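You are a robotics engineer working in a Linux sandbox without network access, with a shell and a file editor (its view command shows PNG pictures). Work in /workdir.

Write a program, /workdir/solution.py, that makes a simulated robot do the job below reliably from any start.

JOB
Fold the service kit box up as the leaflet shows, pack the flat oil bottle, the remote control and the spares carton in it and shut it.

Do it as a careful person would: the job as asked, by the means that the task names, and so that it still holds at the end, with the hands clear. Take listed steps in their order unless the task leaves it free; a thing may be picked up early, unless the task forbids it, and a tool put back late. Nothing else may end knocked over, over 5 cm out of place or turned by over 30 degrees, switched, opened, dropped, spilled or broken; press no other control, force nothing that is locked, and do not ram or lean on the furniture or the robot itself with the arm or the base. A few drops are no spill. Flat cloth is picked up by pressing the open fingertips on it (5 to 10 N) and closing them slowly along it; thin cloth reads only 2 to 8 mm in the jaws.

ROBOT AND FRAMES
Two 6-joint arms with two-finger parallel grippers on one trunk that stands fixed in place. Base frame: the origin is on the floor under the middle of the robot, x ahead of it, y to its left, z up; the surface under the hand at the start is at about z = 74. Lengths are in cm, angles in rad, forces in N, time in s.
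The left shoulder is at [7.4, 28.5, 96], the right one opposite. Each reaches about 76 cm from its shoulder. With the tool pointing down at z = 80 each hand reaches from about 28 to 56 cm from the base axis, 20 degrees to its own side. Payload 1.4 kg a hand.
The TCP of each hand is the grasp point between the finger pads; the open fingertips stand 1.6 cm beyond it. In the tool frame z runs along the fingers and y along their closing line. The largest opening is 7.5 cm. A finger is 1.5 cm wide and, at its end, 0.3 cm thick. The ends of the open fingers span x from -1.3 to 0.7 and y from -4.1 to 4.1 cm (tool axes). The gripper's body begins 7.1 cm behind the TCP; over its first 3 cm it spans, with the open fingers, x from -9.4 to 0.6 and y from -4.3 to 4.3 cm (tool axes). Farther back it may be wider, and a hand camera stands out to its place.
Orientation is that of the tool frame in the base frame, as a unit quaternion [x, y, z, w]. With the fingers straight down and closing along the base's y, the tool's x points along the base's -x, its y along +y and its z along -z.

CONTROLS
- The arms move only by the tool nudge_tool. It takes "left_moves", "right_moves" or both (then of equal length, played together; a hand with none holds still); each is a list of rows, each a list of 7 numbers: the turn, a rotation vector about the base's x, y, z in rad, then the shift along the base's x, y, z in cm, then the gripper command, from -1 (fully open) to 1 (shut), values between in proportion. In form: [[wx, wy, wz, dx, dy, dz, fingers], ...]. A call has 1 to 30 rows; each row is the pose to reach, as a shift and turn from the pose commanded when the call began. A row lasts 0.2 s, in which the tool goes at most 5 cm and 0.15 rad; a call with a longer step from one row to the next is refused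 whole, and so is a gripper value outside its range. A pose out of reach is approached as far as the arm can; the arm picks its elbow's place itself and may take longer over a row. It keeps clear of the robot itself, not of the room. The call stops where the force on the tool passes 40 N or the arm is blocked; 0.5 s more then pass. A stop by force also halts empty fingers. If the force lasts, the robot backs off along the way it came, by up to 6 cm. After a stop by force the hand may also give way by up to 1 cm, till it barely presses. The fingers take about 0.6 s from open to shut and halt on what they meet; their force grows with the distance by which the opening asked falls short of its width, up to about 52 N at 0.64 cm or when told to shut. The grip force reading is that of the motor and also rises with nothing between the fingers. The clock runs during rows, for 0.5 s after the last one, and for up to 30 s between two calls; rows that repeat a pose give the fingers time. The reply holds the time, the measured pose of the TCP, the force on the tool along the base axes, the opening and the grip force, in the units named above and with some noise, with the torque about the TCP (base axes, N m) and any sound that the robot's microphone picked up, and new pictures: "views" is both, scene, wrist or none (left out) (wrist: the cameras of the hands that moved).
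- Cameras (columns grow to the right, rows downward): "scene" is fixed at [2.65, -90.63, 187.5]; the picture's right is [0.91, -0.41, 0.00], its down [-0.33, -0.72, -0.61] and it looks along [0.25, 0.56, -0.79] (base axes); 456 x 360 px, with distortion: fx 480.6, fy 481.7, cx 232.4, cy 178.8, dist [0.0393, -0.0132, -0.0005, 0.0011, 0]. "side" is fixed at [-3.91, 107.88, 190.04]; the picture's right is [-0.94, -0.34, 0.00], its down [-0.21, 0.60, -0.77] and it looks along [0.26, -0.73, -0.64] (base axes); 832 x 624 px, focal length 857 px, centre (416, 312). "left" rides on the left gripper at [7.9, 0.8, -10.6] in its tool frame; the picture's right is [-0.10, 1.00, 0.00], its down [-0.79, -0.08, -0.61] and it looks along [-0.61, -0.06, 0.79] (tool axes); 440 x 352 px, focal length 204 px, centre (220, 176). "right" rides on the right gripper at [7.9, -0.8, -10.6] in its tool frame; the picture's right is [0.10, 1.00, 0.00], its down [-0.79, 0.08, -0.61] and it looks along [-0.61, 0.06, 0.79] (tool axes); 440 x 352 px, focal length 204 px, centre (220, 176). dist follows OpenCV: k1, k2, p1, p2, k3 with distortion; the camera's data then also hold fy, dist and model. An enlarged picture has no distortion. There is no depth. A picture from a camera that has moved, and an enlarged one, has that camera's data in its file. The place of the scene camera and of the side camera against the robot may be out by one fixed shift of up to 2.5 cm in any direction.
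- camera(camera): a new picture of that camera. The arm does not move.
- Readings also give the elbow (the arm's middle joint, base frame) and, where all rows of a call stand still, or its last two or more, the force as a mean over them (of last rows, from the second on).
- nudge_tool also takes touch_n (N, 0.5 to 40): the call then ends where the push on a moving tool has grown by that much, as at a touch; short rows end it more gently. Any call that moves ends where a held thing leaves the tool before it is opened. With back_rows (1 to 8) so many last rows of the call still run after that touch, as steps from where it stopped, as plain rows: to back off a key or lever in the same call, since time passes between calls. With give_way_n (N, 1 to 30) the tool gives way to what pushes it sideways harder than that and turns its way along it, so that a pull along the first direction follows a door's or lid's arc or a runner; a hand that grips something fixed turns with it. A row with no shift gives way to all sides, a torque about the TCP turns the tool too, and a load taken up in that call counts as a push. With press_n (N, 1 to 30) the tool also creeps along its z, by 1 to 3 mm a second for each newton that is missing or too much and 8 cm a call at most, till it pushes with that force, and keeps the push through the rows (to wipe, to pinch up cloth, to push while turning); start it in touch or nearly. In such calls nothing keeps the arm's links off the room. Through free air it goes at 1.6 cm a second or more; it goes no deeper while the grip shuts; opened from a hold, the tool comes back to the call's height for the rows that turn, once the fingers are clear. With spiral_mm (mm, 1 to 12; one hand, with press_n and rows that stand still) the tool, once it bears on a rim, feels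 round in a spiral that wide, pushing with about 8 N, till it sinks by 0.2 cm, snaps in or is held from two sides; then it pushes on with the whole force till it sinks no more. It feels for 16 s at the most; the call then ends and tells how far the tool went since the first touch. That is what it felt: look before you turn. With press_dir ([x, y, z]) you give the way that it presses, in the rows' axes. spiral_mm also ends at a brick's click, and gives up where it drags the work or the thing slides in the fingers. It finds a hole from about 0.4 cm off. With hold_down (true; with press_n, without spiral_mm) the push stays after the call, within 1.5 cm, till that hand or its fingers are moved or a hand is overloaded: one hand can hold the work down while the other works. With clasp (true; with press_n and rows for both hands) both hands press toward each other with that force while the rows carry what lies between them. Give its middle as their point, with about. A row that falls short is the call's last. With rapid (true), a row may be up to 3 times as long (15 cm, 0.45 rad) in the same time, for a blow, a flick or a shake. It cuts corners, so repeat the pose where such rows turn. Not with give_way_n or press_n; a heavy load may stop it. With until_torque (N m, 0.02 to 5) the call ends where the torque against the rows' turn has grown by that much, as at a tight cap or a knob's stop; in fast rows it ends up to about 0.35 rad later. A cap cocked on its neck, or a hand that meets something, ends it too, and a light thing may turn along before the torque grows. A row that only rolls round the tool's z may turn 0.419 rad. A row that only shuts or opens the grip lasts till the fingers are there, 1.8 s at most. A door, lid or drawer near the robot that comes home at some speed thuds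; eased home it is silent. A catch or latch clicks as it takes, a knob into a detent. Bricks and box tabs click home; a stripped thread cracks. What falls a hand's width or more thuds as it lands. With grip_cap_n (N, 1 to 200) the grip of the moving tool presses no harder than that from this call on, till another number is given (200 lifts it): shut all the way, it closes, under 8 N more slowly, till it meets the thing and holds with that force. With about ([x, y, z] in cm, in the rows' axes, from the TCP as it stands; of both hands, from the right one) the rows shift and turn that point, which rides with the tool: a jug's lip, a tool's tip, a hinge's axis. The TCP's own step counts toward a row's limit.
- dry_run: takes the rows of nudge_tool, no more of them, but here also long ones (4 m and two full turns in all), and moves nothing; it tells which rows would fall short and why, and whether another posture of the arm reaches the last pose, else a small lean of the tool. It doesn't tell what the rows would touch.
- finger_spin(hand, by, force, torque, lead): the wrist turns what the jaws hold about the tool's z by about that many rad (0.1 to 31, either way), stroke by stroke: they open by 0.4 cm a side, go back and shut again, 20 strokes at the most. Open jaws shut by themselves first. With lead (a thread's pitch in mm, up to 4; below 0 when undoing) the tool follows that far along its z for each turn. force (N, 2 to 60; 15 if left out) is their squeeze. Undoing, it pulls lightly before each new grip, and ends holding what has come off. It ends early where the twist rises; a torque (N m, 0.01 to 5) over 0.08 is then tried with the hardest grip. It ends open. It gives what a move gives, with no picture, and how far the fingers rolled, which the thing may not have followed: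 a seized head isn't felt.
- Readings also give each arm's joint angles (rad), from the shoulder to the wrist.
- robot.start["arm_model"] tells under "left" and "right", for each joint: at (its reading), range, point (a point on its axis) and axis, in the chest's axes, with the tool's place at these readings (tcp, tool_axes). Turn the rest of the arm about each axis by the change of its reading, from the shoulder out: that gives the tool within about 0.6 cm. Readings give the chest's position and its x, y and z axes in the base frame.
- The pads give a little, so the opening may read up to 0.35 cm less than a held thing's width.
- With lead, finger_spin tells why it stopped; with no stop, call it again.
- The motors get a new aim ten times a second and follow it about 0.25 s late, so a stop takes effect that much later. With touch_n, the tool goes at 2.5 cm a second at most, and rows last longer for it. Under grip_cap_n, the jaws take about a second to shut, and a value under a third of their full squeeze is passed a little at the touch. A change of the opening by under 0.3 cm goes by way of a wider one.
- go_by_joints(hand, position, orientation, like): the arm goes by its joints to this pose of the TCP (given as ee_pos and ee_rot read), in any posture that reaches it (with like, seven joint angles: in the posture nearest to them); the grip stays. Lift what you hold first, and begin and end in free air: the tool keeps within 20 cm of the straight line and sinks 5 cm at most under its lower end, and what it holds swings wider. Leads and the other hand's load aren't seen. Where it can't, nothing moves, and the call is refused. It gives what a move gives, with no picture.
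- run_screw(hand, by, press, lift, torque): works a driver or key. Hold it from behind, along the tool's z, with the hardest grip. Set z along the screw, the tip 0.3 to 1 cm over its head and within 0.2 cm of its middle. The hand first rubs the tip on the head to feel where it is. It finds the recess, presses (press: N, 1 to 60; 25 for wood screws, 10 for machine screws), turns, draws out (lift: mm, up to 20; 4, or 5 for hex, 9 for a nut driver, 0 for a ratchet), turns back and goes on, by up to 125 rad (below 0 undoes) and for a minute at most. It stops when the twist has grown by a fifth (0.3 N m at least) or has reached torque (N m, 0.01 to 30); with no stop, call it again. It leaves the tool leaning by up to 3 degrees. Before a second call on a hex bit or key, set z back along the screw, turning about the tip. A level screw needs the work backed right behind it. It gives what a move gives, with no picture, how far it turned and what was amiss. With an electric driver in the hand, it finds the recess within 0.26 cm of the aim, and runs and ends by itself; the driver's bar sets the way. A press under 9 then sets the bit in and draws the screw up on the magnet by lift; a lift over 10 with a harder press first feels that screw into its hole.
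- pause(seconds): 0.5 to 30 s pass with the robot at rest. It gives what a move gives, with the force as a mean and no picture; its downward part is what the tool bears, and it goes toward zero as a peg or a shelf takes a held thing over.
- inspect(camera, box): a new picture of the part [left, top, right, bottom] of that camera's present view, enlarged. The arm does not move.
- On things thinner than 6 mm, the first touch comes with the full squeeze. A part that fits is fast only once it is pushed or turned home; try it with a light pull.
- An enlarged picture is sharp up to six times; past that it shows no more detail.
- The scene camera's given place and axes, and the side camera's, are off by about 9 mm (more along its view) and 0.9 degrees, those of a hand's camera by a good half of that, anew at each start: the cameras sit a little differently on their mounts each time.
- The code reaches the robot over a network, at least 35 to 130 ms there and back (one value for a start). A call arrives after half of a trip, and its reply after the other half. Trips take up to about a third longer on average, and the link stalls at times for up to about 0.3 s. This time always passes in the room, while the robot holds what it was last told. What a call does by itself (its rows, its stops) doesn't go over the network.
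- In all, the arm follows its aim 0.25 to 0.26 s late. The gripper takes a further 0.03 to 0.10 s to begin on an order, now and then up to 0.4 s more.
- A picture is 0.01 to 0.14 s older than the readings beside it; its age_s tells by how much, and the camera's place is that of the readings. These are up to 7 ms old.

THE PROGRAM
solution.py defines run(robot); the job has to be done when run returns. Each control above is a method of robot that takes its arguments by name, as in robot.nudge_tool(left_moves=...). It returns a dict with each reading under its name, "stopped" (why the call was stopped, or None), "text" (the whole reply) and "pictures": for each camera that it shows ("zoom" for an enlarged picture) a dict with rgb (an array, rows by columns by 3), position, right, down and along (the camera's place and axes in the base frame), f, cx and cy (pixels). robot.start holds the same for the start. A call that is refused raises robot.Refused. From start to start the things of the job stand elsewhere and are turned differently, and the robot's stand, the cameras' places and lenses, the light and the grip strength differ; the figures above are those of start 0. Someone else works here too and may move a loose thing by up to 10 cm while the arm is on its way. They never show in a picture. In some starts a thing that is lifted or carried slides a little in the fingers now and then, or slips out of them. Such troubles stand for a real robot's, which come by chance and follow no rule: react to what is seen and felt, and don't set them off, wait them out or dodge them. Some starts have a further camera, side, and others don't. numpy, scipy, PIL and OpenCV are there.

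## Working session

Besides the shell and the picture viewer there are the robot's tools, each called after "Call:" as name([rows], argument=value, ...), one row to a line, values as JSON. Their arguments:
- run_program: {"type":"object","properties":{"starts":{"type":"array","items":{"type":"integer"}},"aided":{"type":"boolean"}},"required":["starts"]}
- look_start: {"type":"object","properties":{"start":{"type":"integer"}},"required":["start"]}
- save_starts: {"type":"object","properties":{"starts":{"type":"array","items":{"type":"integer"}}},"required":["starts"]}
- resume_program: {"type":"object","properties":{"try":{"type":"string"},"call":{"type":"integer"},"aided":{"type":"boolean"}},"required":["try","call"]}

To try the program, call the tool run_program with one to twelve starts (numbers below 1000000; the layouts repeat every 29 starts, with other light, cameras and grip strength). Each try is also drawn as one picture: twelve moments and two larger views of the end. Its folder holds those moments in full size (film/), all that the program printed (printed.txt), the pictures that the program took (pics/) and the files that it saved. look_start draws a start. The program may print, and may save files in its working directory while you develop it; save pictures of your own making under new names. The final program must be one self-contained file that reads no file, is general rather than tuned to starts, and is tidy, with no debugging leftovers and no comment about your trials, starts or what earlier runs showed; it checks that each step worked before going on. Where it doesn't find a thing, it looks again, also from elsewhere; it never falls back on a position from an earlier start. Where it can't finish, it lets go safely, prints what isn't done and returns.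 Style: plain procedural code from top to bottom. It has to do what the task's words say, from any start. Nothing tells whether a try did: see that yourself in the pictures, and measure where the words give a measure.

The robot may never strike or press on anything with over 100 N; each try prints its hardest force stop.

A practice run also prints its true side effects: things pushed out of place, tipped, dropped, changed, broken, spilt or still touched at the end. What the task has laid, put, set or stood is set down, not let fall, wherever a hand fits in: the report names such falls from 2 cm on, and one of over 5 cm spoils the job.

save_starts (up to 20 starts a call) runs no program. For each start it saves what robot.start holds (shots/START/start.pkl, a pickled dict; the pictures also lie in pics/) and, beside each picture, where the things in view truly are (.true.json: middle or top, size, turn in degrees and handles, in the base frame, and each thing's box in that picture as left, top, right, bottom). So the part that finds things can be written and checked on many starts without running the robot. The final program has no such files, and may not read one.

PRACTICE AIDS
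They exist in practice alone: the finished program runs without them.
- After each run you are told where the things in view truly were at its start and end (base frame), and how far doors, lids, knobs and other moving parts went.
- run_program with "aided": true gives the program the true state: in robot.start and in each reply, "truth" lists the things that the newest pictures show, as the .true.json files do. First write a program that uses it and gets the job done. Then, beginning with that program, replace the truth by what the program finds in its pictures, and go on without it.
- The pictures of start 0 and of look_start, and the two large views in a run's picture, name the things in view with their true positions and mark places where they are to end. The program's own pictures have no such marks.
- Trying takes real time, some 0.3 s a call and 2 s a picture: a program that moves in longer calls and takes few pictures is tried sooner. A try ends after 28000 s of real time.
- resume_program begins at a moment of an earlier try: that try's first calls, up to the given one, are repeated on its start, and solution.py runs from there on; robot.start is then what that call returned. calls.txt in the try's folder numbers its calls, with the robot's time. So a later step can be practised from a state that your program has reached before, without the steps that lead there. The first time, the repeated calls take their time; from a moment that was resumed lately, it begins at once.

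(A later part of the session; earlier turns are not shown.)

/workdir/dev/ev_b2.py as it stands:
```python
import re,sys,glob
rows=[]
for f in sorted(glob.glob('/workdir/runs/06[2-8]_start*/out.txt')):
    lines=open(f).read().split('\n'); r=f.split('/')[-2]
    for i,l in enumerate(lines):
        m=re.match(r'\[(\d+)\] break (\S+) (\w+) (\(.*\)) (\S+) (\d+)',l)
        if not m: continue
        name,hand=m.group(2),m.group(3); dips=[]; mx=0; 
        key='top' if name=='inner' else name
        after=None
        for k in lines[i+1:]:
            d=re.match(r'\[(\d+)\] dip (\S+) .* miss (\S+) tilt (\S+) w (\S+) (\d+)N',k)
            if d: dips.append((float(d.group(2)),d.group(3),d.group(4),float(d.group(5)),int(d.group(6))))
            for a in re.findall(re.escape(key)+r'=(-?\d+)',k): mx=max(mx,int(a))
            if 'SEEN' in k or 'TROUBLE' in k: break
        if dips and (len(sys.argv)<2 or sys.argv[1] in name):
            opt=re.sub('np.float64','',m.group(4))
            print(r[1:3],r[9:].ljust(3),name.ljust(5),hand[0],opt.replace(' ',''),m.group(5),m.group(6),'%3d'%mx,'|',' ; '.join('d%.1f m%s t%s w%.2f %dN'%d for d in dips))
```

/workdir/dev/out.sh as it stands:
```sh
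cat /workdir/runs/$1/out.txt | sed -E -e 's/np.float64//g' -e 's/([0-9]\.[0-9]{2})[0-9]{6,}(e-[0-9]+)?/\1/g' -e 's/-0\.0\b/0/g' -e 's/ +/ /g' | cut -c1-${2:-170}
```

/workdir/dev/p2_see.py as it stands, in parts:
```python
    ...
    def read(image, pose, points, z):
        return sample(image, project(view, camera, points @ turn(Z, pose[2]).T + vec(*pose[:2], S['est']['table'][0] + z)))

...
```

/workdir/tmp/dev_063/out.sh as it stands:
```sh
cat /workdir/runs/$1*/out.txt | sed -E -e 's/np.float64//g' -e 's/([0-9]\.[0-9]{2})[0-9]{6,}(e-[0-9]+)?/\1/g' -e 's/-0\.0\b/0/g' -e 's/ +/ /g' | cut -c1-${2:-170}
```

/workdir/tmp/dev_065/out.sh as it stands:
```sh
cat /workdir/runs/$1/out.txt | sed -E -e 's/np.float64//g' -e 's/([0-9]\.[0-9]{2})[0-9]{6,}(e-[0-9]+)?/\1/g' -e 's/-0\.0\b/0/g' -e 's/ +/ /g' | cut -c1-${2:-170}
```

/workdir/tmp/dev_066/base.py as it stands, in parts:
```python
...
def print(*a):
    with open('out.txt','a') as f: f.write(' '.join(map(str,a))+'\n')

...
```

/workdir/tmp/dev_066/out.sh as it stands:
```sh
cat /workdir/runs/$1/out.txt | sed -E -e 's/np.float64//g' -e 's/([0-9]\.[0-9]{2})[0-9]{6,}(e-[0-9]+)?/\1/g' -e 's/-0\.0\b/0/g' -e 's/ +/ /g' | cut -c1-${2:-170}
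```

```bash
cd /workdir && ls -la --time-style=full-iso runs/068_start107 | head -12; ls -la --time-style=full-iso runs/068_start114/out.txt runs/068_start114/solution.py; grep -n "roll" runs/068_start107/out.txt; sh dev/out.sh 068_start107 200 | awk '/roll/{p=1} p' | head -70
```

```text
total 42248
drwxr-xr-x   4 agent agent   12288 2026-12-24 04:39:26.895157433 +0000 .
drwxr-xr-x 156 agent agent    4096 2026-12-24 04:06:51.439245250 +0000 ..
-rw-r--r--   1 agent agent  222785 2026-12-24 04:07:04.903244646 +0000 c004_left.png
-rw-r--r--   1 agent agent  209288 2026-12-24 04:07:04.895244646 +0000 c004_right.png
-rw-r--r--   1 agent agent  224358 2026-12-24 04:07:08.107244502 +0000 c005_left.png
-rw-r--r--   1 agent agent  208625 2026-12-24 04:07:08.091244502 +0000 c005_right.png
-rw-r--r--   1 agent agent  220717 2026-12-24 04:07:21.159243916 +0000 c008_left.png
-rw-r--r--   1 agent agent  209409 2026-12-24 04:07:27.847243615 +0000 c009_left.png
-rw-r--r--   1 agent agent  209522 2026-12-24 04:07:35.155243287 +0000 c010_left.png
-rw-r--r--   1 agent agent  215685 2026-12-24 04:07:40.143243063 +0000 c011_left.png
-rw-r--r--   1 agent agent  217935 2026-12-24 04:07:44.751242856 +0000 c012_left.png
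-rw-r--r-- 1 agent agent   7919 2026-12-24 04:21:55.631204644 +0000 runs/068_start114/out.txt
-rw-r--r-- 1 agent agent 106758 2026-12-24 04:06:51.447153856 +0000 runs/068_start114/solution.py
178:[286] roll right (0, -0.3, -1) hold (2.45, -0.0, 7.0, -0.14, -0.21)
[286] roll right (0, -0.3, -1) hold (2.45, 0, 7.0, -0.14, -0.21)
[289] L 0,7.0,0.3 miss -0.1,-0.1,0.4 tilt -8,-12 w 0.0 44N f 0,0,-22 F -1,1,26 
[291] R 0,-16.8,5.8 miss 0,-0.2,-0.1 tilt -19,25 w 2.05 0N f 0,0,0 F -0,1,1 
[292] R 0,-13.5,5.8 miss 0,-0.5,0 tilt -19,25 w 2.05 0N f 0,0,0 F 2,-1,-0 front=46
[293] R 0,-9.7,7.7 miss 0.0,0,-0.2 tilt -18,22 w 4.1 0N f -0,2,-0 F -0,-1,-1 front=75 top=10 inner=16 back=1 box [37.0, -10.4, 74.3] -1.0 t1
[294] R 0,-6.7,8.0 miss 0.0,-0.1,0.0 tilt -18,16 w 5.44 0N f -0,3,-1 F -2,-4,-1 front=90 top=15 inner=20 ear+=90 ear-=90 box [37.0, -10.4, 74.2] -1.0 t1
[295] R 0.0,-5.8,7.9 miss 0.2,-0.3,-0.2 tilt -18,15 w 5.41 0N f -0,5,-4 F -0,-4,3 front=91 top=22 inner=26 back=0 ear+=92 ear-=91 box [37.0, -10.4, 74.2] -1.0 t0
[296] R 0.0,-4.5,6.6 miss 0.3,-0.3,-0.6 tilt -17,14 w 5.44 0N f -0,4,-6 F -1,-4,4 top=56 inner=27 ear-=92 box [37.0, -10.4, 74.1] 0.0 t0
[297] R 0,-4.2,5.1 miss 0.6,0.5,-0.9 tilt -16,16 w 5.47 0N f -0,3,-7 F 0,-1,4 top=81 inner=26 side+=89 side-=89
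[298] R 0.0,-4.4,3.6 miss 0.5,-0.1,-0.2 tilt -16,15 w 4.1 3N f -0,3,-6 F -2,-4,7 top=92 inner=28 side+=90 side-=90
[299] R 0,-4.9,2.7 miss 0.4,0,0.3 tilt -17,13 w 3.42 4N f -1,3,-6 F 1,-4,8 top=98 inner=33
[300] R 0.0,-5.7,2.1 miss 0.4,0.0,0.4 tilt -17,7 w 2.69 5N f -1,4,-4 F -0,-4,7 front=90 inner=47 ear+=91 ear-=91
[301] R 0.0,-5.5,2.3 miss 0.4,0.4,-0.4 tilt -17,-6 w 3.46 4N f 0,2,-3 F -2,-3,2 
[302] R 0,-6.1,2.0 miss 0.4,-0.2,0.0 tilt -17,-7 w 2.24 14N f -0,2,-3 F -2,-5,5 front=91 top=87 inner=74 ear+=92 ear-=92 box [37.0, -10.4, 74.2] 0.0 t0
[303] R 0,-6.7,1.9 miss 0.4,0,0.3 tilt -17,-6 w 1.7 26N f -0,2,-3 F 2,-4,6 top=74 inner=94 box [37.0, -10.3, 74.2] 0.0 t0
[304] R 0.0,-7.3,1.9 miss 0.4,0,0.3 tilt -18,-6 w 0.99 35N f -0,2,-3 F 2,-4,5 front=90 top=68 inner=112 ear+=90 ear-=90 box [37.0, -10.3, 74.1] 0.0 t0
[305] R 0.0,-7.3,1.9 miss 0.4,-0.1,0.3 tilt -18,-6 w 0.96 34N f -0,1,-3 F 3,-3,5 
[306] R 0.0,-7.3,1.9 miss 0.5,-0.1,0.3 tilt -17,-6 w 0.96 35N f -0,1,-10 F 1,-3,13 
[307] R 0.0,-7.3,1.9 miss 0.5,-0.1,0.3 tilt -17,-5 w 0.96 35N f -0,1,-16 F 2,-4,19 
[308] R 0.0,-7.3,1.9 miss 0.6,-0.1,0.4 tilt -17,-5 w 0.96 35N f -0,1,-22 F 1,-3,26 
[309] R 0.0,-7.3,1.9 miss 0.6,-0.1,0.4 tilt -17,-5 w 0.96 35N f -0,1,-22 F 2,-3,26 top=69 inner=111
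[311] R 0.0,-7.0,3.0 miss 0.4,0.3,-0.6 tilt -17,-6 w 1.6 2N f -0,1,0 F -1,0,-1 front=89 top=70 inner=101 back=3 side+=89 box [37.0, -10.3, 74.6] 0.0 t3
[312] R 0.0,-7.0,3.0 miss 0.4,0.2,-0.6 tilt -17,-6 w 1.38 7N f -0,1,-3 F -1,-0,-0 front=90 inner=103 side+=88
[313] R 0.0,-7.0,3.0 miss 0.6,0.2,-1.2 tilt -16,-6 w 1.38 11N f -0,1,-10 F -2,-2,3 top=69 inner=105 back=1 box [37.0, -10.3, 74.3] 0.0 t1
[314] R 0.0,-7.0,3.0 miss 0.6,0.0,-1.4 tilt -16,-7 w 1.22 13N f -0,1,-16 F -3,-2,11 inner=110 back=0 ear+=91 ear-=91 box [37.0, -10.3, 74.1] 0.0 t0
[315] R 0.0,-7.0,3.0 miss 0.7,0.1,-1.3 tilt -16,-7 w 1.09 16N f -0,1,-22 F -4,-3,17 top=73 inner=108 ear+=90 ear-=90
[316] R 0.0,-7.0,3.0 miss 0.7,0.1,-1.4 tilt -16,-7 w 1.09 16N f -0,1,-22 F -4,-3,17 inner=107 box [37.1, -10.3, 74.1] 0.0 t0
[318] R 0.0,-7.0,3.0 miss 0.4,0,0.0 tilt -17,-7 w 1.89 0N f -0,1,0 F -2,-1,-1 top=75 inner=104
[319] R 0.0,-7.0,3.0 miss 0.6,0,0.0 tilt -16,-7 w 1.09 7N f -0,1,-3 F 2,-0,2 top=76 side+=89
[320] R 0.0,-7.0,3.0 miss 0.8,0,0.1 tilt -16,-7 w 1.02 25N f -0,1,-10 F -1,-1,10 inner=105
[321] R 0.0,-7.0,3.0 miss 0.9,0.1,0.1 tilt -16,-7 w 1.02 24N f -0,1,-16 F 0,-2,17 
[322] R 0.0,-7.0,3.0 miss 0.9,0.1,0.2 tilt -16,-7 w 1.02 24N f -0,1,-22 F -1,-1,23 inner=104
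[323] R 0.0,-7.0,3.0 miss 0.9,0.1,0.2 tilt -16,-7 w 1.02 24N f -0,1,-22 F -1,-1,23 
[325] R 0.0,-7.0,12.0 miss 0.2,-0.5,-0.2 tilt -14,-7 w 2.98 0N f 0,0,0 F -2,-1,-0 top=77 inner=102
[328] SEEN t=826 [0.8 0.78] [38.46 -9.64 0.01] err [-0.09 0.07 0. ] front=90/89 top=77/88 inner=102/99
[328] STOPPED enough
[332] END 831.2
```

```bash
cd /workdir && sh dev/out.sh 066_start20 200 | awk '/\] roll/{p=1} p' | head -32; sh dev/out.sh 068_start114 200 | awk '/break side\+/{p=1} p' | head -32; head -5 runs/068_start114/calls.txt
```

```text
[319] roll right (1.5, -0.3, -1) hold (3.99, 0, 7.0, -0.33, -0.35)
[322] L 0,7.0,0.3 miss 0.3,-0.3,0.5 tilt -20,-22 w 0.0 38N f 0,0,-22 F -0,1,25 side+=88
[324] R 1.5,-16.8,5.8 miss 0,0.0,-0.1 tilt -19,25 w 2.04 0N f 0,0,0 F -2,-0,0 
[325] R 1.5,-13.5,5.8 miss -0.1,-0.3,0.0 tilt -19,25 w 2.02 0N f 0,0,0 F 1,-2,-0 front=49 inner=13
[326] R 1.5,-9.4,7.7 miss 0.0,0.1,-0.3 tilt -18,23 w 4.67 0N f 0,2,-0 F 2,-3,-1 front=79 top=10 inner=14
[327] R 1.5,-6.3,7.9 miss 0.0,-0.5,-0.3 tilt -18,14 w 5.43 0N f 0,3,-1 F -0,-4,0 front=91 top=18 inner=21 ear-=90 box [35.8, -12.5, 74.2] 0.0 t0
[328] R 1.5,-5.8,7.9 miss 0.3,-0.3,-0.1 tilt -17,14 w 5.43 0N f 0,4,-3 F -1,-5,2 top=22 inner=25 ear+=91 ear-=91 box [35.8, -12.5, 74.1] 0.0 t0
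[329] R 1.5,-4.5,6.6 miss 0.6,0.3,-0.6 tilt -17,15 w 5.45 0N f -0,4,-6 F 0,-3,4 top=60 inner=26 ear+=92 ear-=93
[330] R 1.5,-4.2,5.1 miss 0.5,0.6,-1.1 tilt -17,16 w 5.47 0N f -0,3,-7 F -1,-1,4 top=84 inner=25 side+=89 side-=89 ear-=94
[331] STOP stopped in row 3 (right hand): the held thing left the tool; the commanded pose is now the measured one
[333] R 1.5,-4.4,3.6 miss 0.5,-0.1,-0.2 tilt -16,15 w 4.04 2N f -0,2,-5 F -1,-3,5 top=96 side+=90 side-=90 ear-=93 box [35.7, -12.5, 74.1] 0.0 t0
[334] STOP stopped in row 3 (right hand): the held thing left the tool; the commanded pose is now the measured one
[336] R 1.5,-4.9,2.7 miss 0.3,0,0.3 tilt -17,12 w 3.49 3N f -0,2,-5 F -0,-3,8 front=90 top=98 inner=31 ear+=90 ear-=90 box [35.7, -12.4, 74.1] 0.0 t0
[337] STOP stopped in row 2 (right hand): the held thing left the tool; the commanded pose is now the measured one
[339] R 1.5,-5.7,2.1 miss 0.3,0.0,0.5 tilt -16,7 w 2.68 4N f -1,3,-3 F -2,-3,7 inner=47
[340] R 1.5,-5.5,2.3 miss 0.2,0.4,-0.4 tilt -17,-7 w 3.46 4N f 0,2,-3 F -2,-3,2 inner=48
[341] R 1.5,-6.1,2.0 miss 0.2,-0.2,0.0 tilt -17,-7 w 2.33 17N f 0,2,-3 F -1,-5,5 front=91 top=89 inner=70 ear+=92 ear-=92 box [35.7, -12.4, 74.2] 0.0 t0
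[342] R 1.5,-6.7,1.9 miss 0.3,0,0.3 tilt -17,-6 w 1.65 25N f 0,2,-3 F 0,-5,6 top=73 inner=95 box [35.7, -12.4, 74.1] 0.0 t0
[343] R 1.5,-7.3,1.9 miss 0.3,-0.1,0.3 tilt -17,-6 w 0.99 29N f 0,2,-3 F 4,-3,7 front=90 top=67 inner=112 ear+=90 ear-=90 box [35.8, -12.4, 74.1] 0.0 t0
[344] R 1.5,-7.3,1.9 miss 0.3,-0.1,0.3 tilt -17,-6 w 1.02 14N f 0,1,-3 F 3,-2,6 top=71 inner=110
[345] R 1.5,-7.3,1.9 miss 0.4,-0.1,0.2 tilt -16,-6 w 1.04 14N f 0,1,-10 F 1,-2,13 top=79 inner=102
[346] NOTE ('heard: click, click',)
[346] R 1.5,-7.3,1.9 miss 0.5,-0.1,-0.1 tilt -16,-6 w 1.04 15N f 0,1,-16 F -0,-3,18 top=80 inner=101
[348] R 1.5,-7.3,10.9 miss 0,-0.4,-0.2 tilt -17,-8 w 3.02 0N f 0,0,0 F 0,-1,-1 top=79 inner=100 side+=89
[353] SEEN t=886 [0.72 0.75] [ 37.27 -11.79 0.02] err [-0.06 0.04 -0. ] front=90/89 top=79/79 inner=100/104 side-=90/90
[353] break wing+ left (21, 0, 1) 15 30
[359] L 7.8,21.0,0.2 miss 0.2,-0.3,0.2 tilt -2,-1 w 7.38 0N f -4,0,-15 F 3,-3,20 box [35.8, -12.4, 74.2] 0.0 t0
[360] dip -2.4 L 7.7,21.0,0.2 miss 0.1,-0.4,0.1 tilt -2,-1 w 6.06 10N f -4,0,-15 F 4,-0,14 
[361] L 7.1,21.0,0.2 miss -0.1,-0.7,-0.2 tilt 30,-2 w 4.16 0N f -4,0,-15 F 3,-1,13 wing+=8 box [35.9, -12.4, 74.2] 0.0 t0
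[364] L 7.1,21.0,7.2 miss 0.2,0.1,-0.1 tilt 10,0 w 7.5 0N f 0,0,0 F 1,-1,-1 box [35.8, -12.3, 74.2] 0.0 t0
[366] SEEN t=917 [0.73 0.72] [ 37.35 -11.7 0.02] err [ 0.02 0.03 -0. ] wing+=8/8
[366] push wing+ left (25, -0.2, -0.15, -1) hold (4.0, -1.0, 17.0, 0.34, 0.02)
[100] break side+ right (-2.5, 0, -1) 15 21
[104] R 9.1,-2.5,0.3 miss 0.1,0.4,0.1 tilt -2,1 w 7.33 0N f -4,-0,-15 F 1,0,17 
[105] dip -2.3 R 9.0,-2.5,0.3 miss -0.1,0.5,0 tilt -2,1 w 5.47 13N f -4,-0,-15 F 2,-0,14 side+=1 side-=87 box [39.2, -8.9, 74.1] 2.0 t0
[110] R 9.1,-2.5,0.3 miss 0.1,0.5,0.0 tilt -1,0 w 7.33 0N f -4,-0,-15 F 5,1,18 box [38.9, -8.9, 74.1] 1.0 t0
[111] dip -1.5 R 9.0,-2.5,0.3 miss -0.3,0.4,0 tilt -2,1 w 5.51 7N f -4,-0,-15 F 3,0,14 
[112] R 8.3,-2.5,0.3 miss 0,0.5,-0.1 tilt 21,1 w 4.98 0N f -4,-0,-15 F 2,0,14 side+=0 box [38.8, -8.9, 74.1] 1.0 t0
[115] R 8.3,-2.5,7.3 miss 0.1,0.0,-0.2 tilt 10,0 w 7.49 0N f 0,0,0 F -1,-1,-0 box [38.6, -8.8, 74.1] 1.0 t0
[117] SEEN t=294 [0.79 0.76] [38.45 -8.63 0.01] err [ 0.24 -0.05 -0. ] side+=0/1
[117] break side+ right (-2.5, 0, -1) 15 21
[124] R 9.1,-2.5,0.3 miss -0.1,0.3,0.0 tilt -0,0 w 7.33 0N f -4,0,-15 F 3,1,16 
[125] dip -0.7 R 9.0,-2.5,0.3 miss -0.2,0.3,0.0 tilt -1,1 w 6.0 12N f -4,0,-15 F 4,0,13 
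[126] R 8.3,-2.5,0.3 miss -0.5,0.4,-0.1 tilt 20,1 w 4.67 0N f -4,0,-15 F 5,1,14 
[129] R 8.3,-2.5,7.3 miss 0.0,0,0.1 tilt 10,0 w 7.49 0N f 0,0,0 F -0,-0,-1 box [38.4, -8.8, 74.1] 1.0 t0
[131] SEEN t=324 [0.77 0.77] [38.25 -8.64 0.01] err [ 0.25 -0.06 -0. ] side+=0/1
[131] drag left ('side-', 0, 0, 0.0, -1)
[136] L -10.4,-3.2,2.2 miss 0.1,0.4,-0.1 tilt 0,0 w 0.23 29N f 0,0,0 F -2,5,0 side-=89 box [38.7, -11.8, 74.3] 1.0 t1
[142] SEEN t=352 [0.76 0.76] [ 38.46 -12.1 0. ] err [ 0.27 -0.12 -0. ] 
[142] break side+ right (0, 0, -1) 15 21
[149] R 9.1,0.0,0.3 miss -0.1,0.2,0.1 tilt -1,0 w 7.37 0N f -4,-0,-15 F 3,2,17 side-=88 box [38.6, -12.2, 74.1] 0.0 t0
[150] dip -1.3 R 9.0,0.0,0.3 miss -0.3,0.3,0 tilt -2,1 w 6.23 8N f -4,-0,-15 F 4,1,14 side-=87
[151] R 8.3,0.0,0.3 miss -0.7,0.3,-0.3 tilt 20,1 w 4.64 0N f -4,-0,-15 F 3,1,14 box [38.7, -12.2, 74.1] 0.0 t0
[154] R 8.3,0.0,7.3 miss 0.3,-0.1,-0.1 tilt 10,0 w 7.45 0N f 0,0,0 F 0,-0,-0 box [38.6, -12.2, 74.1] 0.0 t0
[156] SEEN t=381 [0.77 0.76] [ 38.34 -12.06 0. ] err [ 0.14 -0.08 -0. ] side+=0/0
[156] STOPPED enough
[160] END 387.1
1 3.0 s nudge_tool
2 3.8 s go_by_joints
3 4.5 s go_by_joints
4 7.5 s nudge_tool
5 9.3 s nudge_tool
```

```bash
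cd /workdir && cat runs/067_start107/printed.txt | cut -c1-300; ls runs/067_start107/ runs/067_start107/film; ls runs/067_start107/pics | grep png | tail -40 | tr '\n' ' '; awk 'NR>=280 && NR<=345' runs/067_start107/calls.txt | tr '\n' ';'
```

```text
Trying again, because the right hand was stopped while pushing.
Stopped because roll front did not work. Not done: folding the box, packing it, shutting it.
runs/067_start107/:
calls.txt
film
film.png
pics
printed.txt
solution.py

runs/067_start107/film:
00_0s.png
01_42s.png
02_102s.png
03_149s.png
04_216s.png
05_313s.png
06_487s.png
07_678s.png
08_837s.png
09_981s.png
10_1209s.png
11_1348s.png
157_left.png 157_right.png 172_left.png 172_right.png 186_left.png 186_right.png 198_left.png 198_right.png 213_left.png 213_right.png 244_left.png 244_right.png 268_left.png 268_right.png 292_left.png 292_right.png 313_left.png 313_right.png 334_left.png 334_right.png 343_left.png 343_right.png 351_left.png 351_right.png 366_left.png 366_right.png 381_left.png 381_right.png 403_left.png 403_right.png 437_left.png 437_right.png 484_left.png 484_right.png 536_left.png 536_right.png 586_left.png 586_right.png 634_left.png 634_right.png 280 719.2 s nudge_tool;281 720.3 s nudge_tool;282 721.3 s nudge_tool;283 727.9 s pause;284 731.7 s nudge_tool;285 734.3 s nudge_tool;286 738.3 s nudge_tool;287 742.2 s nudge_tool;288 745.9 s nudge_tool;289 749.1 s nudge_tool;290 751.3 s nudge_tool;291 753.8 s nudge_tool;292 755.8 s nudge_tool;293 757.4 s nudge_tool;294 760.2 s nudge_tool;295 763.2 s nudge_tool;296 766.5 s nudge_tool;297 768.9 s nudge_tool;298 771.1 s nudge_tool;299 773.3 s nudge_tool;300 775.3 s nudge_tool;301 776.9 s nudge_tool;302 779.7 s nudge_tool;303 782.5 s nudge_tool;304 785.8 s nudge_tool;305 789.9 s nudge_tool;306 791.4 s nudge_tool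;307 792.4 s nudge_tool;308 793.4 s nudge_tool;309 794.4 s nudge_tool;310 796.8 s nudge_tool;311 799.0 s nudge_tool;312 801.9 s nudge_tool;313 804.5 s pause;314 806.5 s nudge_tool;315 808.1 s nudge_tool;316 809.9 s nudge_tool;317 814.8 s nudge_tool;318 818.0 s nudge_tool;319 822.0 s nudge_tool;320 823.6 s nudge_tool;321 824.6 s nudge_tool;322 825.6 s nudge_tool;323 826.6 s nudge_tool;324 829.0 s nudge_tool;325 831.7 s nudge_tool;326 834.7 s nudge_tool;327 837.3 s pause;328 839.5 s nudge_tool;329 841.1 s nudge_tool;330 842.9 s nudge_tool;331 847.8 s nudge_tool;332 852.2 s nudge_tool;333 857.8 s nudge_tool;334 861.0 s nudge_tool;335 864.8 s nudge_tool;336 866.4 s nudge_tool;337 867.4 s nudge_tool;338 868.4 s nudge_tool;339 869.4 s nudge_tool;340 871.0 s nudge_tool;341 873.2 s nudge_tool;342 876.0 s nudge_tool;343 878.0 s nudge_tool;344 879.6 s nudge_tool;345 881.2 s nudge_tool;
```

```bash
cd /workdir && cat > dev/ev_roll.py <<'EOF'
import re,sys,glob
for f in sorted(glob.glob('/workdir/runs/06[0-8]_start*/out.txt')):
    lines=open(f).read().split('\n'); r=f.split('/')[-2]
    for i,l in enumerate(lines):
        m=re.match(r'\[(\d+)\] roll (\w+) (\(.*\)) hold',l)
        if not m: continue
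        top=inner=0; o=[]; mt=0; on=False; end=''
        for k in lines[i+1:]:
            a=re.search(r'top=(-?\d+)',k); top=int(a.group(1)) if a else top
            a=re.search(r'inner=(-?\d+)',k); inner=int(a.group(1)) if a else inner
            mt=max(mt,top)
            d=re.match(r'\[(\d+)\]\s+[RL] \S+?,(-7\.\d),(\S+) miss \S+?,\S+?,(\S+) tilt \S+ w (\S+) (\d+)N f \S+?,\S+?,(\S+)',k)
            if d and float(d.group(3))<4: o.append('%s/%sN/%s/z%s/%d'%(d.group(5),d.group(6),d.group(7),d.group(4),top))
            if 'click' in k: o.append('CLICK')
            if 'STOP' in k and 'held thing' not in k: o.append('STOP')
            if 'SEEN' in k or 'TROUBLE' in k: end='top %d inner %d'%(top,inner)+' TROUBLE'*('TROUBLE' in k); break
        print(r[1:3],r[9:].ljust(3),m.group(2)[0],re.sub(' |np.float64','',m.group(3)),'max',mt,end,'|',' '.join(o[:9]))
EOF
python3 dev/ev_roll.py | cut -c1-230
```

```text
63 0   l (0,-0.0,1) max 98 top 80 inner 99 | 1.03/27N/-3/z0.1/68 1.06/13N/-3/z-0.0/69 1.1/14N/-10/z-0.0/75 CLICK 1.1/14N/-16/z-0.0/80
63 11  r (1.5,-0.3,-1) max 98 top 79 inner 100 | 0.96/32N/-3/z0.2/67 0.96/32N/-3/z0.1/67 0.96/32N/-10/z0.2/68 0.96/32N/-16/z0.2/68 0.96/32N/-22/z0.2/69 0.96/32N/-22/z0.2/69 1.6/0N/0/z-0.3/70 1.08/10N/-3/z-0.3/69 1.08/10N/-10/z-0.3
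63 19  l (-1.5,0.3,1) max 98 top 80 inner 100 | 0.99/23N/-3/z0.2/68 0.99/13N/-3/z0.2/70 1.03/14N/-10/z0.2/76 CLICK 1.03/14N/-16/z-0.2/80
63 22  l (-1.5,0.3,1) max 98 top 81 inner 98 | 0.97/30N/-3/z0.4/74 0.97/30N/-3/z0.4/74 0.97/31N/-10/z0.4/74 0.97/30N/-16/z0.4/74 0.97/30N/-22/z0.4/74 0.97/30N/-22/z0.4/74 1.58/0N/0/z-0.3/78 1.1/6N/-3/z-0.4/79 1.04/25N/-10/z-0.4/78
63 26  r (1.5,-0.0,-1) max 98 top 57 inner 59 | 1.44/33N/-3/z0.5/72 1.52/13N/-3/z0.2/72 1.52/13N/-10/z0.3/72 1.52/13N/-16/z0.3/72 1.48/19N/-22/z0.3/72 1.52/14N/-22/z0.2/71 1.68/7N/0/z-0.4/76 1.68/7N/-3/z-0.4/76 1.64/14N/-10/z-0.7/
63 26  r (1.5,-0.0,-1) max 79 top 79 inner 100 | 1.0/27N/-3/z-0.0/70 1.0/27N/-3/z-0.0/70 1.0/28N/-10/z-0.2/71 1.08/17N/-16/z-0.4/73 1.12/19N/-22/z-0.5/75 CLICK 1.16/13N/-22/z-0.8/79
63 4   r (1.5,-0.0,-1) max 98 top 79 inner 100 | 1.01/28N/-3/z0.4/70 1.01/28N/-3/z0.3/70 1.01/29N/-10/z0.3/70 1.01/29N/-16/z0.4/70 1.01/29N/-22/z0.4/71 1.01/29N/-22/z0.4/72 1.58/0N/0/z-0.1/76 1.04/11N/-3/z-0.0/76 1.04/11N/-10/z0.1
63 7   r (0,-0.3,-1) max 98 top 79 inner 100 | 0.96/33N/-3/z-0.1/68 0.96/34N/-3/z-0.1/68 0.96/33N/-10/z-0.1/68 0.96/33N/-16/z-0.1/68 0.96/33N/-22/z-0.0/69 0.96/33N/-22/z-0.0/70 1.56/0N/0/z-0.4/70 1.08/7N/-3/z-0.5/70 1.04/26N/-10/z
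63 9   r (1.5,-0.0,-1) max 98 top 80 inner 99 | 1.0/34N/-3/z-0.0/69 1.04/12N/-3/z0.1/71 CLICK 1.04/13N/-10/z-0.0/80
65 1   l (0,0.15,1) max 98 top 79 inner 100 | 1.01/37N/-3/z-0.2/69 1.04/12N/-3/z-0.2/70 1.04/13N/-10/z-0.3/71 1.05/13N/-16/z-0.5/75 1.04/21N/-22/z-0.5/76 CLICK 1.08/13N/-22/z-0.9/79
65 10  r (0,0.15,-1) max 98 top 79 inner 100 | 0.99/36N/-3/z-0.2/68 0.99/36N/-3/z-0.2/68 0.99/36N/-10/z-0.2/68 0.99/36N/-16/z-0.2/68 0.99/36N/-22/z-0.2/68 0.99/36N/-22/z-0.2/69 1.64/2N/0/z-0.8/71 1.4/9N/-3/z-0.8/69 1.43/10N/-10/z-
65 13  r (1.5,-0.0,-1) max 98 top 79 inner 100 | 0.99/32N/-3/z0.1/68 0.96/32N/-3/z0.1/68 0.99/32N/-10/z0.1/68 0.96/32N/-16/z0.2/68 0.96/32N/-22/z0.2/69 0.96/32N/-22/z0.2/69 1.59/2N/0/z-0.7/71 1.36/8N/-3/z-0.5/70 1.39/11N/-10/z-1.1
65 21  r (1.5,-0.0,-1) max 99 top 80 inner 99 | 1.02/28N/-3/z0.1/68 1.06/12N/-3/z0.0/70 1.09/12N/-10/z0.0/73 CLICK 1.09/13N/-16/z-0.1/80
65 24  r (1.5,-0.15,-1) max 98 top 79 inner 100 | 0.97/35N/-3/z0.2/68 0.97/35N/-3/z0.2/68 0.97/35N/-10/z0.3/68 0.97/35N/-16/z0.4/68 0.97/35N/-22/z0.6/68 0.97/35N/-22/z0.5/68 1.6/2N/0/z-0.9/71 1.37/7N/-3/z-0.8/69 1.39/13N/-10/z-1.1
65 3   r (0,-0.0,-1) max 98 top 79 inner 100 | 1.0/38N/-3/z0.2/68 1.04/14N/-3/z0.2/69 1.05/14N/-10/z0.2/76 CLICK 1.07/15N/-16/z-0.1/80
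65 4   r (1.5,-0.0,-1) max 98 top 80 inner 99 | 1.01/33N/-3/z0.3/69 1.01/33N/-3/z0.4/69 1.01/33N/-10/z0.4/69 1.01/33N/-16/z0.5/69 1.01/33N/-22/z0.5/70 1.01/33N/-22/z0.5/70 1.58/0N/0/z-0.3/70 1.04/13N/-3/z-0.2/69 1.04/13N/-10/z-0.2
65 5   r (0,-0.0,-1) max 98 top 79 inner 100 | 1.02/26N/-3/z0.1/68 1.06/12N/-3/z0.1/71 1.07/13N/-10/z0.1/78 CLICK 1.08/13N/-16/z-0.1/80
65 6   r (0,-0.0,-1) max 98 top 79 inner 100 | 1.04/28N/-3/z0.1/68 1.01/28N/-3/z0.1/68 1.01/29N/-10/z0.2/69 1.01/29N/-16/z0.3/69 1.01/28N/-22/z0.3/70 1.01/29N/-22/z0.3/70 1.66/0N/0/z-0.0/76 1.04/18N/-3/z-0.0/76 1.04/18N/-10/z0.1/7
65 8   r (1.5,-0.0,-1) max 98 top 80 inner 99 | 1.02/33N/-3/z0.2/70 1.02/32N/-3/z0.2/70 1.06/13N/-10/z0.1/73 CLICK 1.08/14N/-16/z0.1/80
66 12  r (0,-0.0,-1) max 98 top 79 inner 100 | 1.02/34N/-3/z0.1/69 1.02/34N/-3/z0.1/69 1.02/34N/-10/z0.1/69 1.02/34N/-16/z0.1/69 0.99/33N/-22/z0.1/69 0.99/32N/-22/z0.1/70 1.62/0N/0/z-0.2/70 1.05/13N/-3/z-0.1/69 1.05/12N/-10/z-0.1/
66 13  r (0,0.15,-1) max 98 top 79 inner 100 | 1.01/34N/-3/z0.4/68 1.07/12N/-3/z0.4/70 1.07/14N/-10/z0.4/74 CLICK 1.07/14N/-16/z0.3/80
66 14  r (0,-0.0,-1) max 98 top 80 inner 100 | 0.99/34N/-3/z0.2/70 1.05/13N/-3/z0.1/72 CLICK 1.05/13N/-10/z-0.0/80
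66 15  r (1.5,-0.0,-1) max 98 top 80 inner 99 | 0.99/23N/-3/z0.4/68 1.05/13N/-3/z0.4/70 1.05/13N/-10/z0.4/72 CLICK 1.05/14N/-16/z0.3/79
66 16  r (0,0.15,-1) max 98 top 80 inner 99 | 1.04/31N/-3/z0.1/69 1.04/30N/-3/z0.1/69 1.04/31N/-10/z0.2/69 1.04/30N/-16/z0.2/70 1.04/30N/-22/z0.2/71 1.04/30N/-22/z0.2/72 1.67/0N/0/z-0.2/77 1.1/9N/-3/z-0.1/78 CLICK
66 17  r (1.5,-0.0,-1) max 98 top 82 inner 97 | 0.99/28N/-3/z0.2/70 0.99/28N/-3/z0.2/70 0.99/28N/-10/z0.3/70 0.99/28N/-16/z0.2/70 0.99/27N/-22/z0.2/71 0.99/28N/-22/z0.2/72 1.6/0N/0/z-0.2/76 1.05/12N/-3/z-0.1/76 1.05/12N/-10/z-0.1/
66 18  r (0,-0.3,-1) max 98 top 80 inner 99 | 0.98/22N/-3/z0.3/69 0.98/21N/-3/z0.3/69 0.98/22N/-10/z0.2/70 0.98/22N/-16/z0.1/72 CLICK 1.01/22N/-22/z0.0/79
66 2   r (1.5,-0.0,-1) max 98 top 79 inner 100 | 0.99/26N/-3/z0.4/70 1.02/27N/-3/z0.2/70 1.02/27N/-10/z0.2/71 1.02/27N/-16/z0.2/71 1.02/26N/-22/z0.1/76 1.02/26N/-22/z0.1/78 1.65/0N/0/z-0.2/79 CLICK 1.06/22N/-3/z-0.1/79
66 20  r (1.5,-0.3,-1) max 98 top 79 inner 100 | 0.99/29N/-3/z0.3/67 1.02/14N/-3/z0.3/71 1.04/14N/-10/z0.2/79 CLICK 1.04/15N/-16/z-0.1/80
66 23  r (1.5,-0.0,-1) max 98 top 84 inner 95 | CLICK 1.02/30N/-3/z0.0/82 1.09/11N/-3/z-0.1/82 1.12/14N/-10/z-0.2/82 1.12/14N/-16/z-0.2/82 1.1/21N/-22/z-0.2/82 1.15/14N/-22/z-0.5/82 2.1/2N/0/z-0.0/82 1.17/6N/-3/z0.0/82
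66 25  r (0,0.15,-1) max 98 top 79 inner 100 | 1.07/28N/-3/z0.1/67 1.1/13N/-3/z0.2/69 1.1/14N/-10/z0.1/76 CLICK 1.1/14N/-16/z-0.1/79
66 8   r (0,0.15,-1) max 98 top 80 inner 99 | 1.02/32N/-3/z0.1/67 1.04/32N/-3/z0.0/67 1.04/33N/-10/z0.1/68 1.04/32N/-16/z0.1/68 1.04/32N/-22/z0.2/68 1.04/32N/-22/z0.2/69 1.58/0N/0/z-0.1/70 1.06/10N/-3/z0.0/70 1.08/10N/-10/z0.0/75
68 107 r (0,-0.3,-1) max 98 top 77 inner 102 | 0.99/35N/-3/z0.3/68 0.96/34N/-3/z0.3/68 0.96/35N/-10/z0.3/68 0.96/35N/-16/z0.3/68 0.96/35N/-22/z0.4/68 0.96/35N/-22/z0.4/69 1.6/2N/0/z-0.6/70 1.38/7N/-3/z-0.6/70 1.38/11N/-10/z-1.2/69
```

```bash
cd /workdir && for n in wing flap inner; do python3 dev/ev_b2.py $n | grep -E '^6[5-8]' | sed -E 's/ m[-0-9.,]+//g; s/\([^)]*\)//' | awk '{printf "%s\n", $0}' | cut -c1-90 > tmp/b_$n.txt; done; cat tmp/b_wing.txt | cut -c1-75 | paste - - | head -50; cat tmp/b_flap.txt | cut -c1-75 | paste - - ; cat tmp/b_inner.txt | cut -c1-75 | paste - -; grep -n "^V = \|^LAST = " runs/066_start8/solution.py
```

```text
65 1   wing+ r  20 30  52 | d-3.2 t-4,1 w6.43 17N	65 1   wing- r  15 30   6 | d-2.4 t2,-1 w6.26 14N
65 1   wing- r  15 30  44 | d-3.0 t2,-0 w5.88 12N	65 10  wing+ l  15 21   9 | d-2.4 t-2,-0 w6.17 14N
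65 10  wing- l  20 30  49 | d-3.3 t4,0 w6.54 11N	65 13  wing+ l  15 21   6 | d-2.4 t-2,-1 w6.09 12N
65 13  wing- l  20 30  54 | d-3.3 t4,1 w6.18 14N	65 21  wing+ l  15 21   4 | d-2.4 t-2,-0 w5.98 14N
65 21  wing+ l  15 21  34 | d-3.0 t-2,-0 w6.18 13N	65 21  wing- l  20 21  40 | d-3.3 t4,0 w6.30 13N
65 24  wing+ l  15 21   5 | d-2.4 t-2,-1 w6.24 13N	65 24  wing+ l  15 21  34 | d-3.0 t-2,-0 w6.12 12N
65 24  wing- l  20 30  53 | d-3.3 t4,1 w6.10 16N	65 3   wing+ l  15 21   0 | d-2.4 t-2,-0 w6.20 11N
65 3   wing+ l  15 21  10 | d-3.0 t-2,-1 w6.01 14N	65 3   wing- l  20 30  47 | d-3.3 t4,-0 w6.57 10N
65 4   wing+ l  15 21   3 | d-2.4 t-2,-1 w6.08 12N	65 4   wing+ l  15 21  14 | d-3.0 t-2,-0 w5.90 12N
65 4   wing- l  20 21  42 | d-3.3 t4,1 w6.37 15N	65 5   wing+ l  15 21   7 | d-2.4 t-2,-0 w6.34 8N
65 5   wing+ l  15 21  34 | d-3.0 t-2,-0 w6.05 12N	65 5   wing- l  20 30  48 | d-3.3 t4,-0 w6.48 9N
65 6   wing+ l  15 21   6 | d-2.4 t-2,-0 w5.98 14N	65 6   wing- l  20 30  32 | d-3.2 t2,-0 w6.30 13N
65 8   wing+ l  15 30  11 | d-2.4 t-1,2 w5.68 9N ; d-1.6 t-2,2 w5.48 14N	65 8   wing- l  20 30   1 | d-3.3 t4,1 w6.96 16N ; d-2.5 t3,0 w7.02 16N
65 8   wing- l  20 30  47 | d-1.7 t2,1 w6.10 16N	66 12  wing+ l  15 21   9 | d-2.4 t-2,-1 w6.03 13N
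66 12  wing- l  20 30  22 | d-3.2 t2,0 w6.24 9N	66 13  wing+ l  15 21  13 | d-2.4 t-2,-1 w6.21 14N
66 13  wing- l  20 30  50 | d-3.3 t4,0 w6.15 14N	66 14  wing+ l  15 21   0 | d-2.4 t-2,-0 w6.24 10N
66 14  wing+ l  15 21   6 | d-3.0 t-2,-1 w5.94 12N	66 14  wing+ l  15 30  48 | d-3.6 t-2,2 w5.73 7N ; d-2.8 t-2,2 w5.52 8N
66 14  wing- l  20 30  48 | d-3.2 t2,-1 w6.42 10N	66 15  wing+ l  15 21   0 | d-2.4 t-2,-0 w6.43 12N
66 15  wing+ l  15 21  10 | d-3.0 t-3,-0 w6.09 14N	66 15  wing- l  20 30  45 | d-3.3 t4,0 w6.83 15N ; d-2.5 t4,0 w5.07 15N
66 16  wing+ l  15 21  13 | d-2.4 t-2,-1 w6.26 14N	66 16  wing- l  20 30  52 | d-3.3 t3,1 w6.29 14N
66 17  wing+ l  15 21   7 | d-2.4 t-2,-1 w6.26 14N	66 17  wing- l  20 30  55 | d-3.3 t3,1 w6.66 13N
66 18  wing+ l  15 30   1 | d-2.4 t-2,3 w6.12 12N	66 18  wing+ l  15 30  17 | d-3.0 t-3,2 w5.98 12N
66 18  wing- l  20 30  53 | d-3.3 t4,1 w6.58 10N	66 2   wing+ l  15 21   3 | d-2.4 t-2,-0 w5.71 12N ; d-1.6 t-2,-1 w5.41 11N
66 2   wing+ l  15 21   4 | d-0.8 t-1,0 w6.11 13N	66 2   wing+ l  15 30   9 | d-1.4 t-1,2 w5.74 10N ; d-0.6 t-1,2 w4.75 14N
66 2   wing- l  20 30   2 | d-3.2 t4,-0 w6.83 16N ; d-2.4 t4,1 w6.73 16N	66 2   wing- l  20 30  41 | d-1.6 t2,-0 w6.86 14N ; d-0.8 t3,1 w4.95 10N
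66 20  wing+ l  15 30   8 | d-2.4 t-2,-1 w6.06 10N	66 20  wing- l  20 30  49 | d-3.2 t3,0 w6.18 16N
66 23  wing+ l  15 21  12 | d-2.4 t-2,-1 w5.86 9N	66 23  wing- l  20 30  22 | d-3.3 t2,0 w6.11 14N
66 25  wing+ l  15 21  11 | d-2.4 t-3,-1 w5.95 15N	66 25  wing- l  20 30  50 | d-3.3 t3,1 w6.47 16N
66 8   wing+ l  15 21   1 | d-2.4 t-2,-0 w5.96 11N	66 8   wing+ l  15 21   9 | d-3.0 t-2,-1 w6.02 11N
66 8   wing- l  20 30  45 | d-3.2 t4,-0 w6.60 9N	
65 1   flap  r  20 30  51 | d-3.2 t0,-2 w6.59 14N	65 10  flap  l  20 30  48 | d-3.1 t0,-2 w6.32 15N
65 13  flap  l  20 30  50 | d-3.1 t1,-2 w6.47 16N	65 21  flap  l  20 30  43 | d-3.1 t0,-2 w6.43 14N
65 24  flap  l  20 30  21 | d-3.1 t0,-2 w6.50 14N	65 3   flap  l  20 30  50 | d-3.2 t1,-2 w6.66 15N
65 4   flap  l  20 30  47 | d-3.0 t0,-2 w6.55 14N	65 5   flap  l  20 30  46 | d-3.0 t0,-2 w6.37 14N
65 6   flap  l  20 30  40 | d-3.1 t-0,-2 w6.48 15N	66 12  flap  l  20 30  51 | d-3.1 t1,-2 w6.69 13N
66 13  flap  l  20 30  51 | d-3.0 t1,-2 w6.47 16N	66 14  flap  l  20 30  49 | d-3.2 t1,-2 w6.51 15N
66 15  flap  l  20 30  28 | d-3.0 t1,-2 w6.36 14N	66 16  flap  l  20 30  22 | d-3.1 t1,-2 w6.46 14N
66 17  flap  l  20 30  53 | d-3.1 t-1,-2 w6.54 14N	66 18  flap  l  20 30  49 | d-3.2 t0,-2 w6.51 14N
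66 2   flap  l  20 30  42 | d-3.2 t1,-2 w6.77 16N ; d-2.4 t0,-3 w5.02 15N	66 20  flap  l  20 30  20 | d-3.2 t-0,-2 w6.23 16N
66 23  flap  l  20 30  50 | d-3.1 t0,-2 w6.48 15N	66 25  flap  l  20 30  20 | d-3.0 t1,-2 w6.46 14N
66 8   flap  l  20 30  21 | d-3.0 t-0,-2 w6.48 16N	
65 1   inner l  20 21   1 | d-3.0 t-4,2 w6.38 13N	65 1   inner l  20 30   0 | d-3.6 t-6,2 w6.38 12N
65 1   inner l  20 30  26 | d-4.2 t-6,2 w6.54 10N	65 10  inner r  20 30   4 | d-3.0 t3,2 w6.23 9N
65 10  inner r  20 30  24 | d-3.6 t5,2 w6.26 13N	65 10  inner r  20 30  28 | d-4.2 t5,2 w6.29 12N
65 12  inner r  20 30   4 | d-3.0 t3,2 w6.39 12N	65 12  inner r  20 30  27 | d-3.6 t5,2 w6.15 13N
65 12  inner r  20 30  29 | d-4.2 t3,3 w5.94 12N	65 12  inner r  20 30  30 | d-4.8 t3,3 w5.55 13N ; d-4.0 t3,3 w5.85 12N
65 12  inner r  20 30  29 | d-3.2 t3,2 w6.06 14N	65 13  inner r  20 21  16 | d-3.1 t3,2 w6.38 13N
65 13  inner r  20 30  20 | d-3.7 t6,2 w6.84 8N ; d-2.9 t6,2 w6.50 8N	65 21  inner r  20 30  26 | d-3.0 t4,2 w6.56 14N
65 24  inner r  20 21  16 | d-3.0 t4,2 w6.50 14N	65 24  inner r  20 30  19 | d-3.6 t6,2 w6.38 7N
65 3   inner r  20 30  24 | d-3.0 t4,2 w6.27 12N	65 4   inner r  20 30  26 | d-3.0 t4,2 w6.41 12N
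65 5   inner r  20 30  23 | d-3.0 t2,2 w6.37 14N	65 6   inner r  20 21  17 | d-3.1 t4,2 w6.62 13N
65 6   inner r  20 30  20 | d-3.7 t6,2 w6.95 8N ; d-2.9 t6,2 w5.87 9N	65 8   inner r  20 30  24 | d-3.1 t3,2 w6.60 9N
66 12  inner r  20 30  25 | d-3.0 t3,2 w6.21 12N	66 13  inner r  20 21  16 | d-3.1 t3,2 w6.15 14N
66 13  inner r  20 30  18 | d-3.7 t6,2 w6.47 9N	66 14  inner r  20 30   6 | d-3.1 t2,2 w6.42 8N
66 15  inner r  20 30  26 | d-3.0 t4,2 w6.70 15N	66 16  inner r  20 30  25 | d-3.0 t3,2 w6.46 14N
66 17  inner r  20 30  26 | d-3.0 t3,2 w6.39 12N	66 18  inner r  20 21  17 | d-3.0 t3,2 w6.51 13N
66 18  inner r  20 21  19 | d-3.6 t3,2 w6.58 9N	66 18  inner r  20 30  31 | d-4.2 t5,2 w6.51 9N
66 2   inner r  20 30  24 | d-3.1 t3,2 w6.50 11N	66 2   inner r  20 30  28 | d-3.7 t5,2 w6.34 10N
66 20  inner r  20 21  17 | d-3.0 t3,2 w6.64 14N	66 20  inner r  20 30  20 | d-3.6 t6,2 w6.58 11N
66 23  inner r  20 21  16 | d-3.1 t3,2 w6.43 14N	66 23  inner r  20 30  17 | d-3.7 t5,2 w6.75 9N ; d-2.9 t6,2 w6.14 9N
66 25  inner r  20 30  26 | d-3.0 t4,2 w6.53 10N	66 8   inner r  20 21  16 | d-3.1 t3,2 w6.40 10N
66 8   inner r  20 30  18 | d-3.7 t6,2 w6.32 12N	68 107 inner r  20 21  16 | d-3.0 t4,2 w6.59 11N
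68 107 inner r  20 30  18 | d-3.6 t7,2 w6.53 12N	
1946:V = 'wrist'
1947:LAST = 'wrist'
```

```bash
cd /workdir && awk 'NR>=378 && NR<=440' runs/067_start107/calls.txt | sed 's/nudge_tool//' | tr '\n' ';'; python3 -c "
from PIL import Image
ims=[Image.open('runs/067_start107/pics/%s_right.png'%n) for n in ('381','403','437','634')]
W=Image.new('RGB',(1400,1000))
for i,m in enumerate(ims): W.paste(m.crop((100,60,340,232)).resize((700,500),Image.LANCZOS),((i%2)*700,(i//2)*500))
W.save('tmp/v.png')"
```

```text
378 948.7 s ;379 950.1 s ;380 952.1 s ;381 954.3 s ;382 958.0 s ;383 958.8 s go_by_joints;384 959.7 s go_by_joints;385 964.6 s ;386 969.1 s ;387 973.5 s ;388 976.7 s ;389 981.4 s ;390 982.8 s ;391 984.5 s ;392 986.4 s ;393 987.9 s ;394 989.1 s ;395 990.1 s ;396 991.1 s ;397 993.0 s ;398 994.4 s ;399 995.9 s ;400 997.2 s ;401 998.8 s ;402 1000.6 s ;403 1002.1 s ;404 1004.1 s ;405 1005.5 s ;406 1007.3 s ;407 1009.0 s ;408 1011.8 s ;409 1013.0 s ;410 1015.1 s ;411 1016.1 s ;412 1018.2 s ;413 1020.0 s ;414 1021.8 s ;415 1023.6 s ;416 1025.2 s ;417 1027.3 s ;418 1028.5 s ;419 1030.1 s ;420 1031.9 s ;421 1033.7 s ;422 1035.5 s ;423 1037.1 s ;424 1039.3 s ;425 1041.2 s ;426 1044.1 s ;427 1047.7 s ;428 1048.5 s go_by_joints;429 1049.3 s go_by_joints;430 1054.2 s ;431 1058.2 s ;432 1062.6 s ;433 1065.8 s ;434 1070.2 s ;435 1071.6 s ;436 1073.4 s ;437 1075.2 s ;438 1077.0 s ;439 1078.3 s ;440 1080.3 s ;
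```

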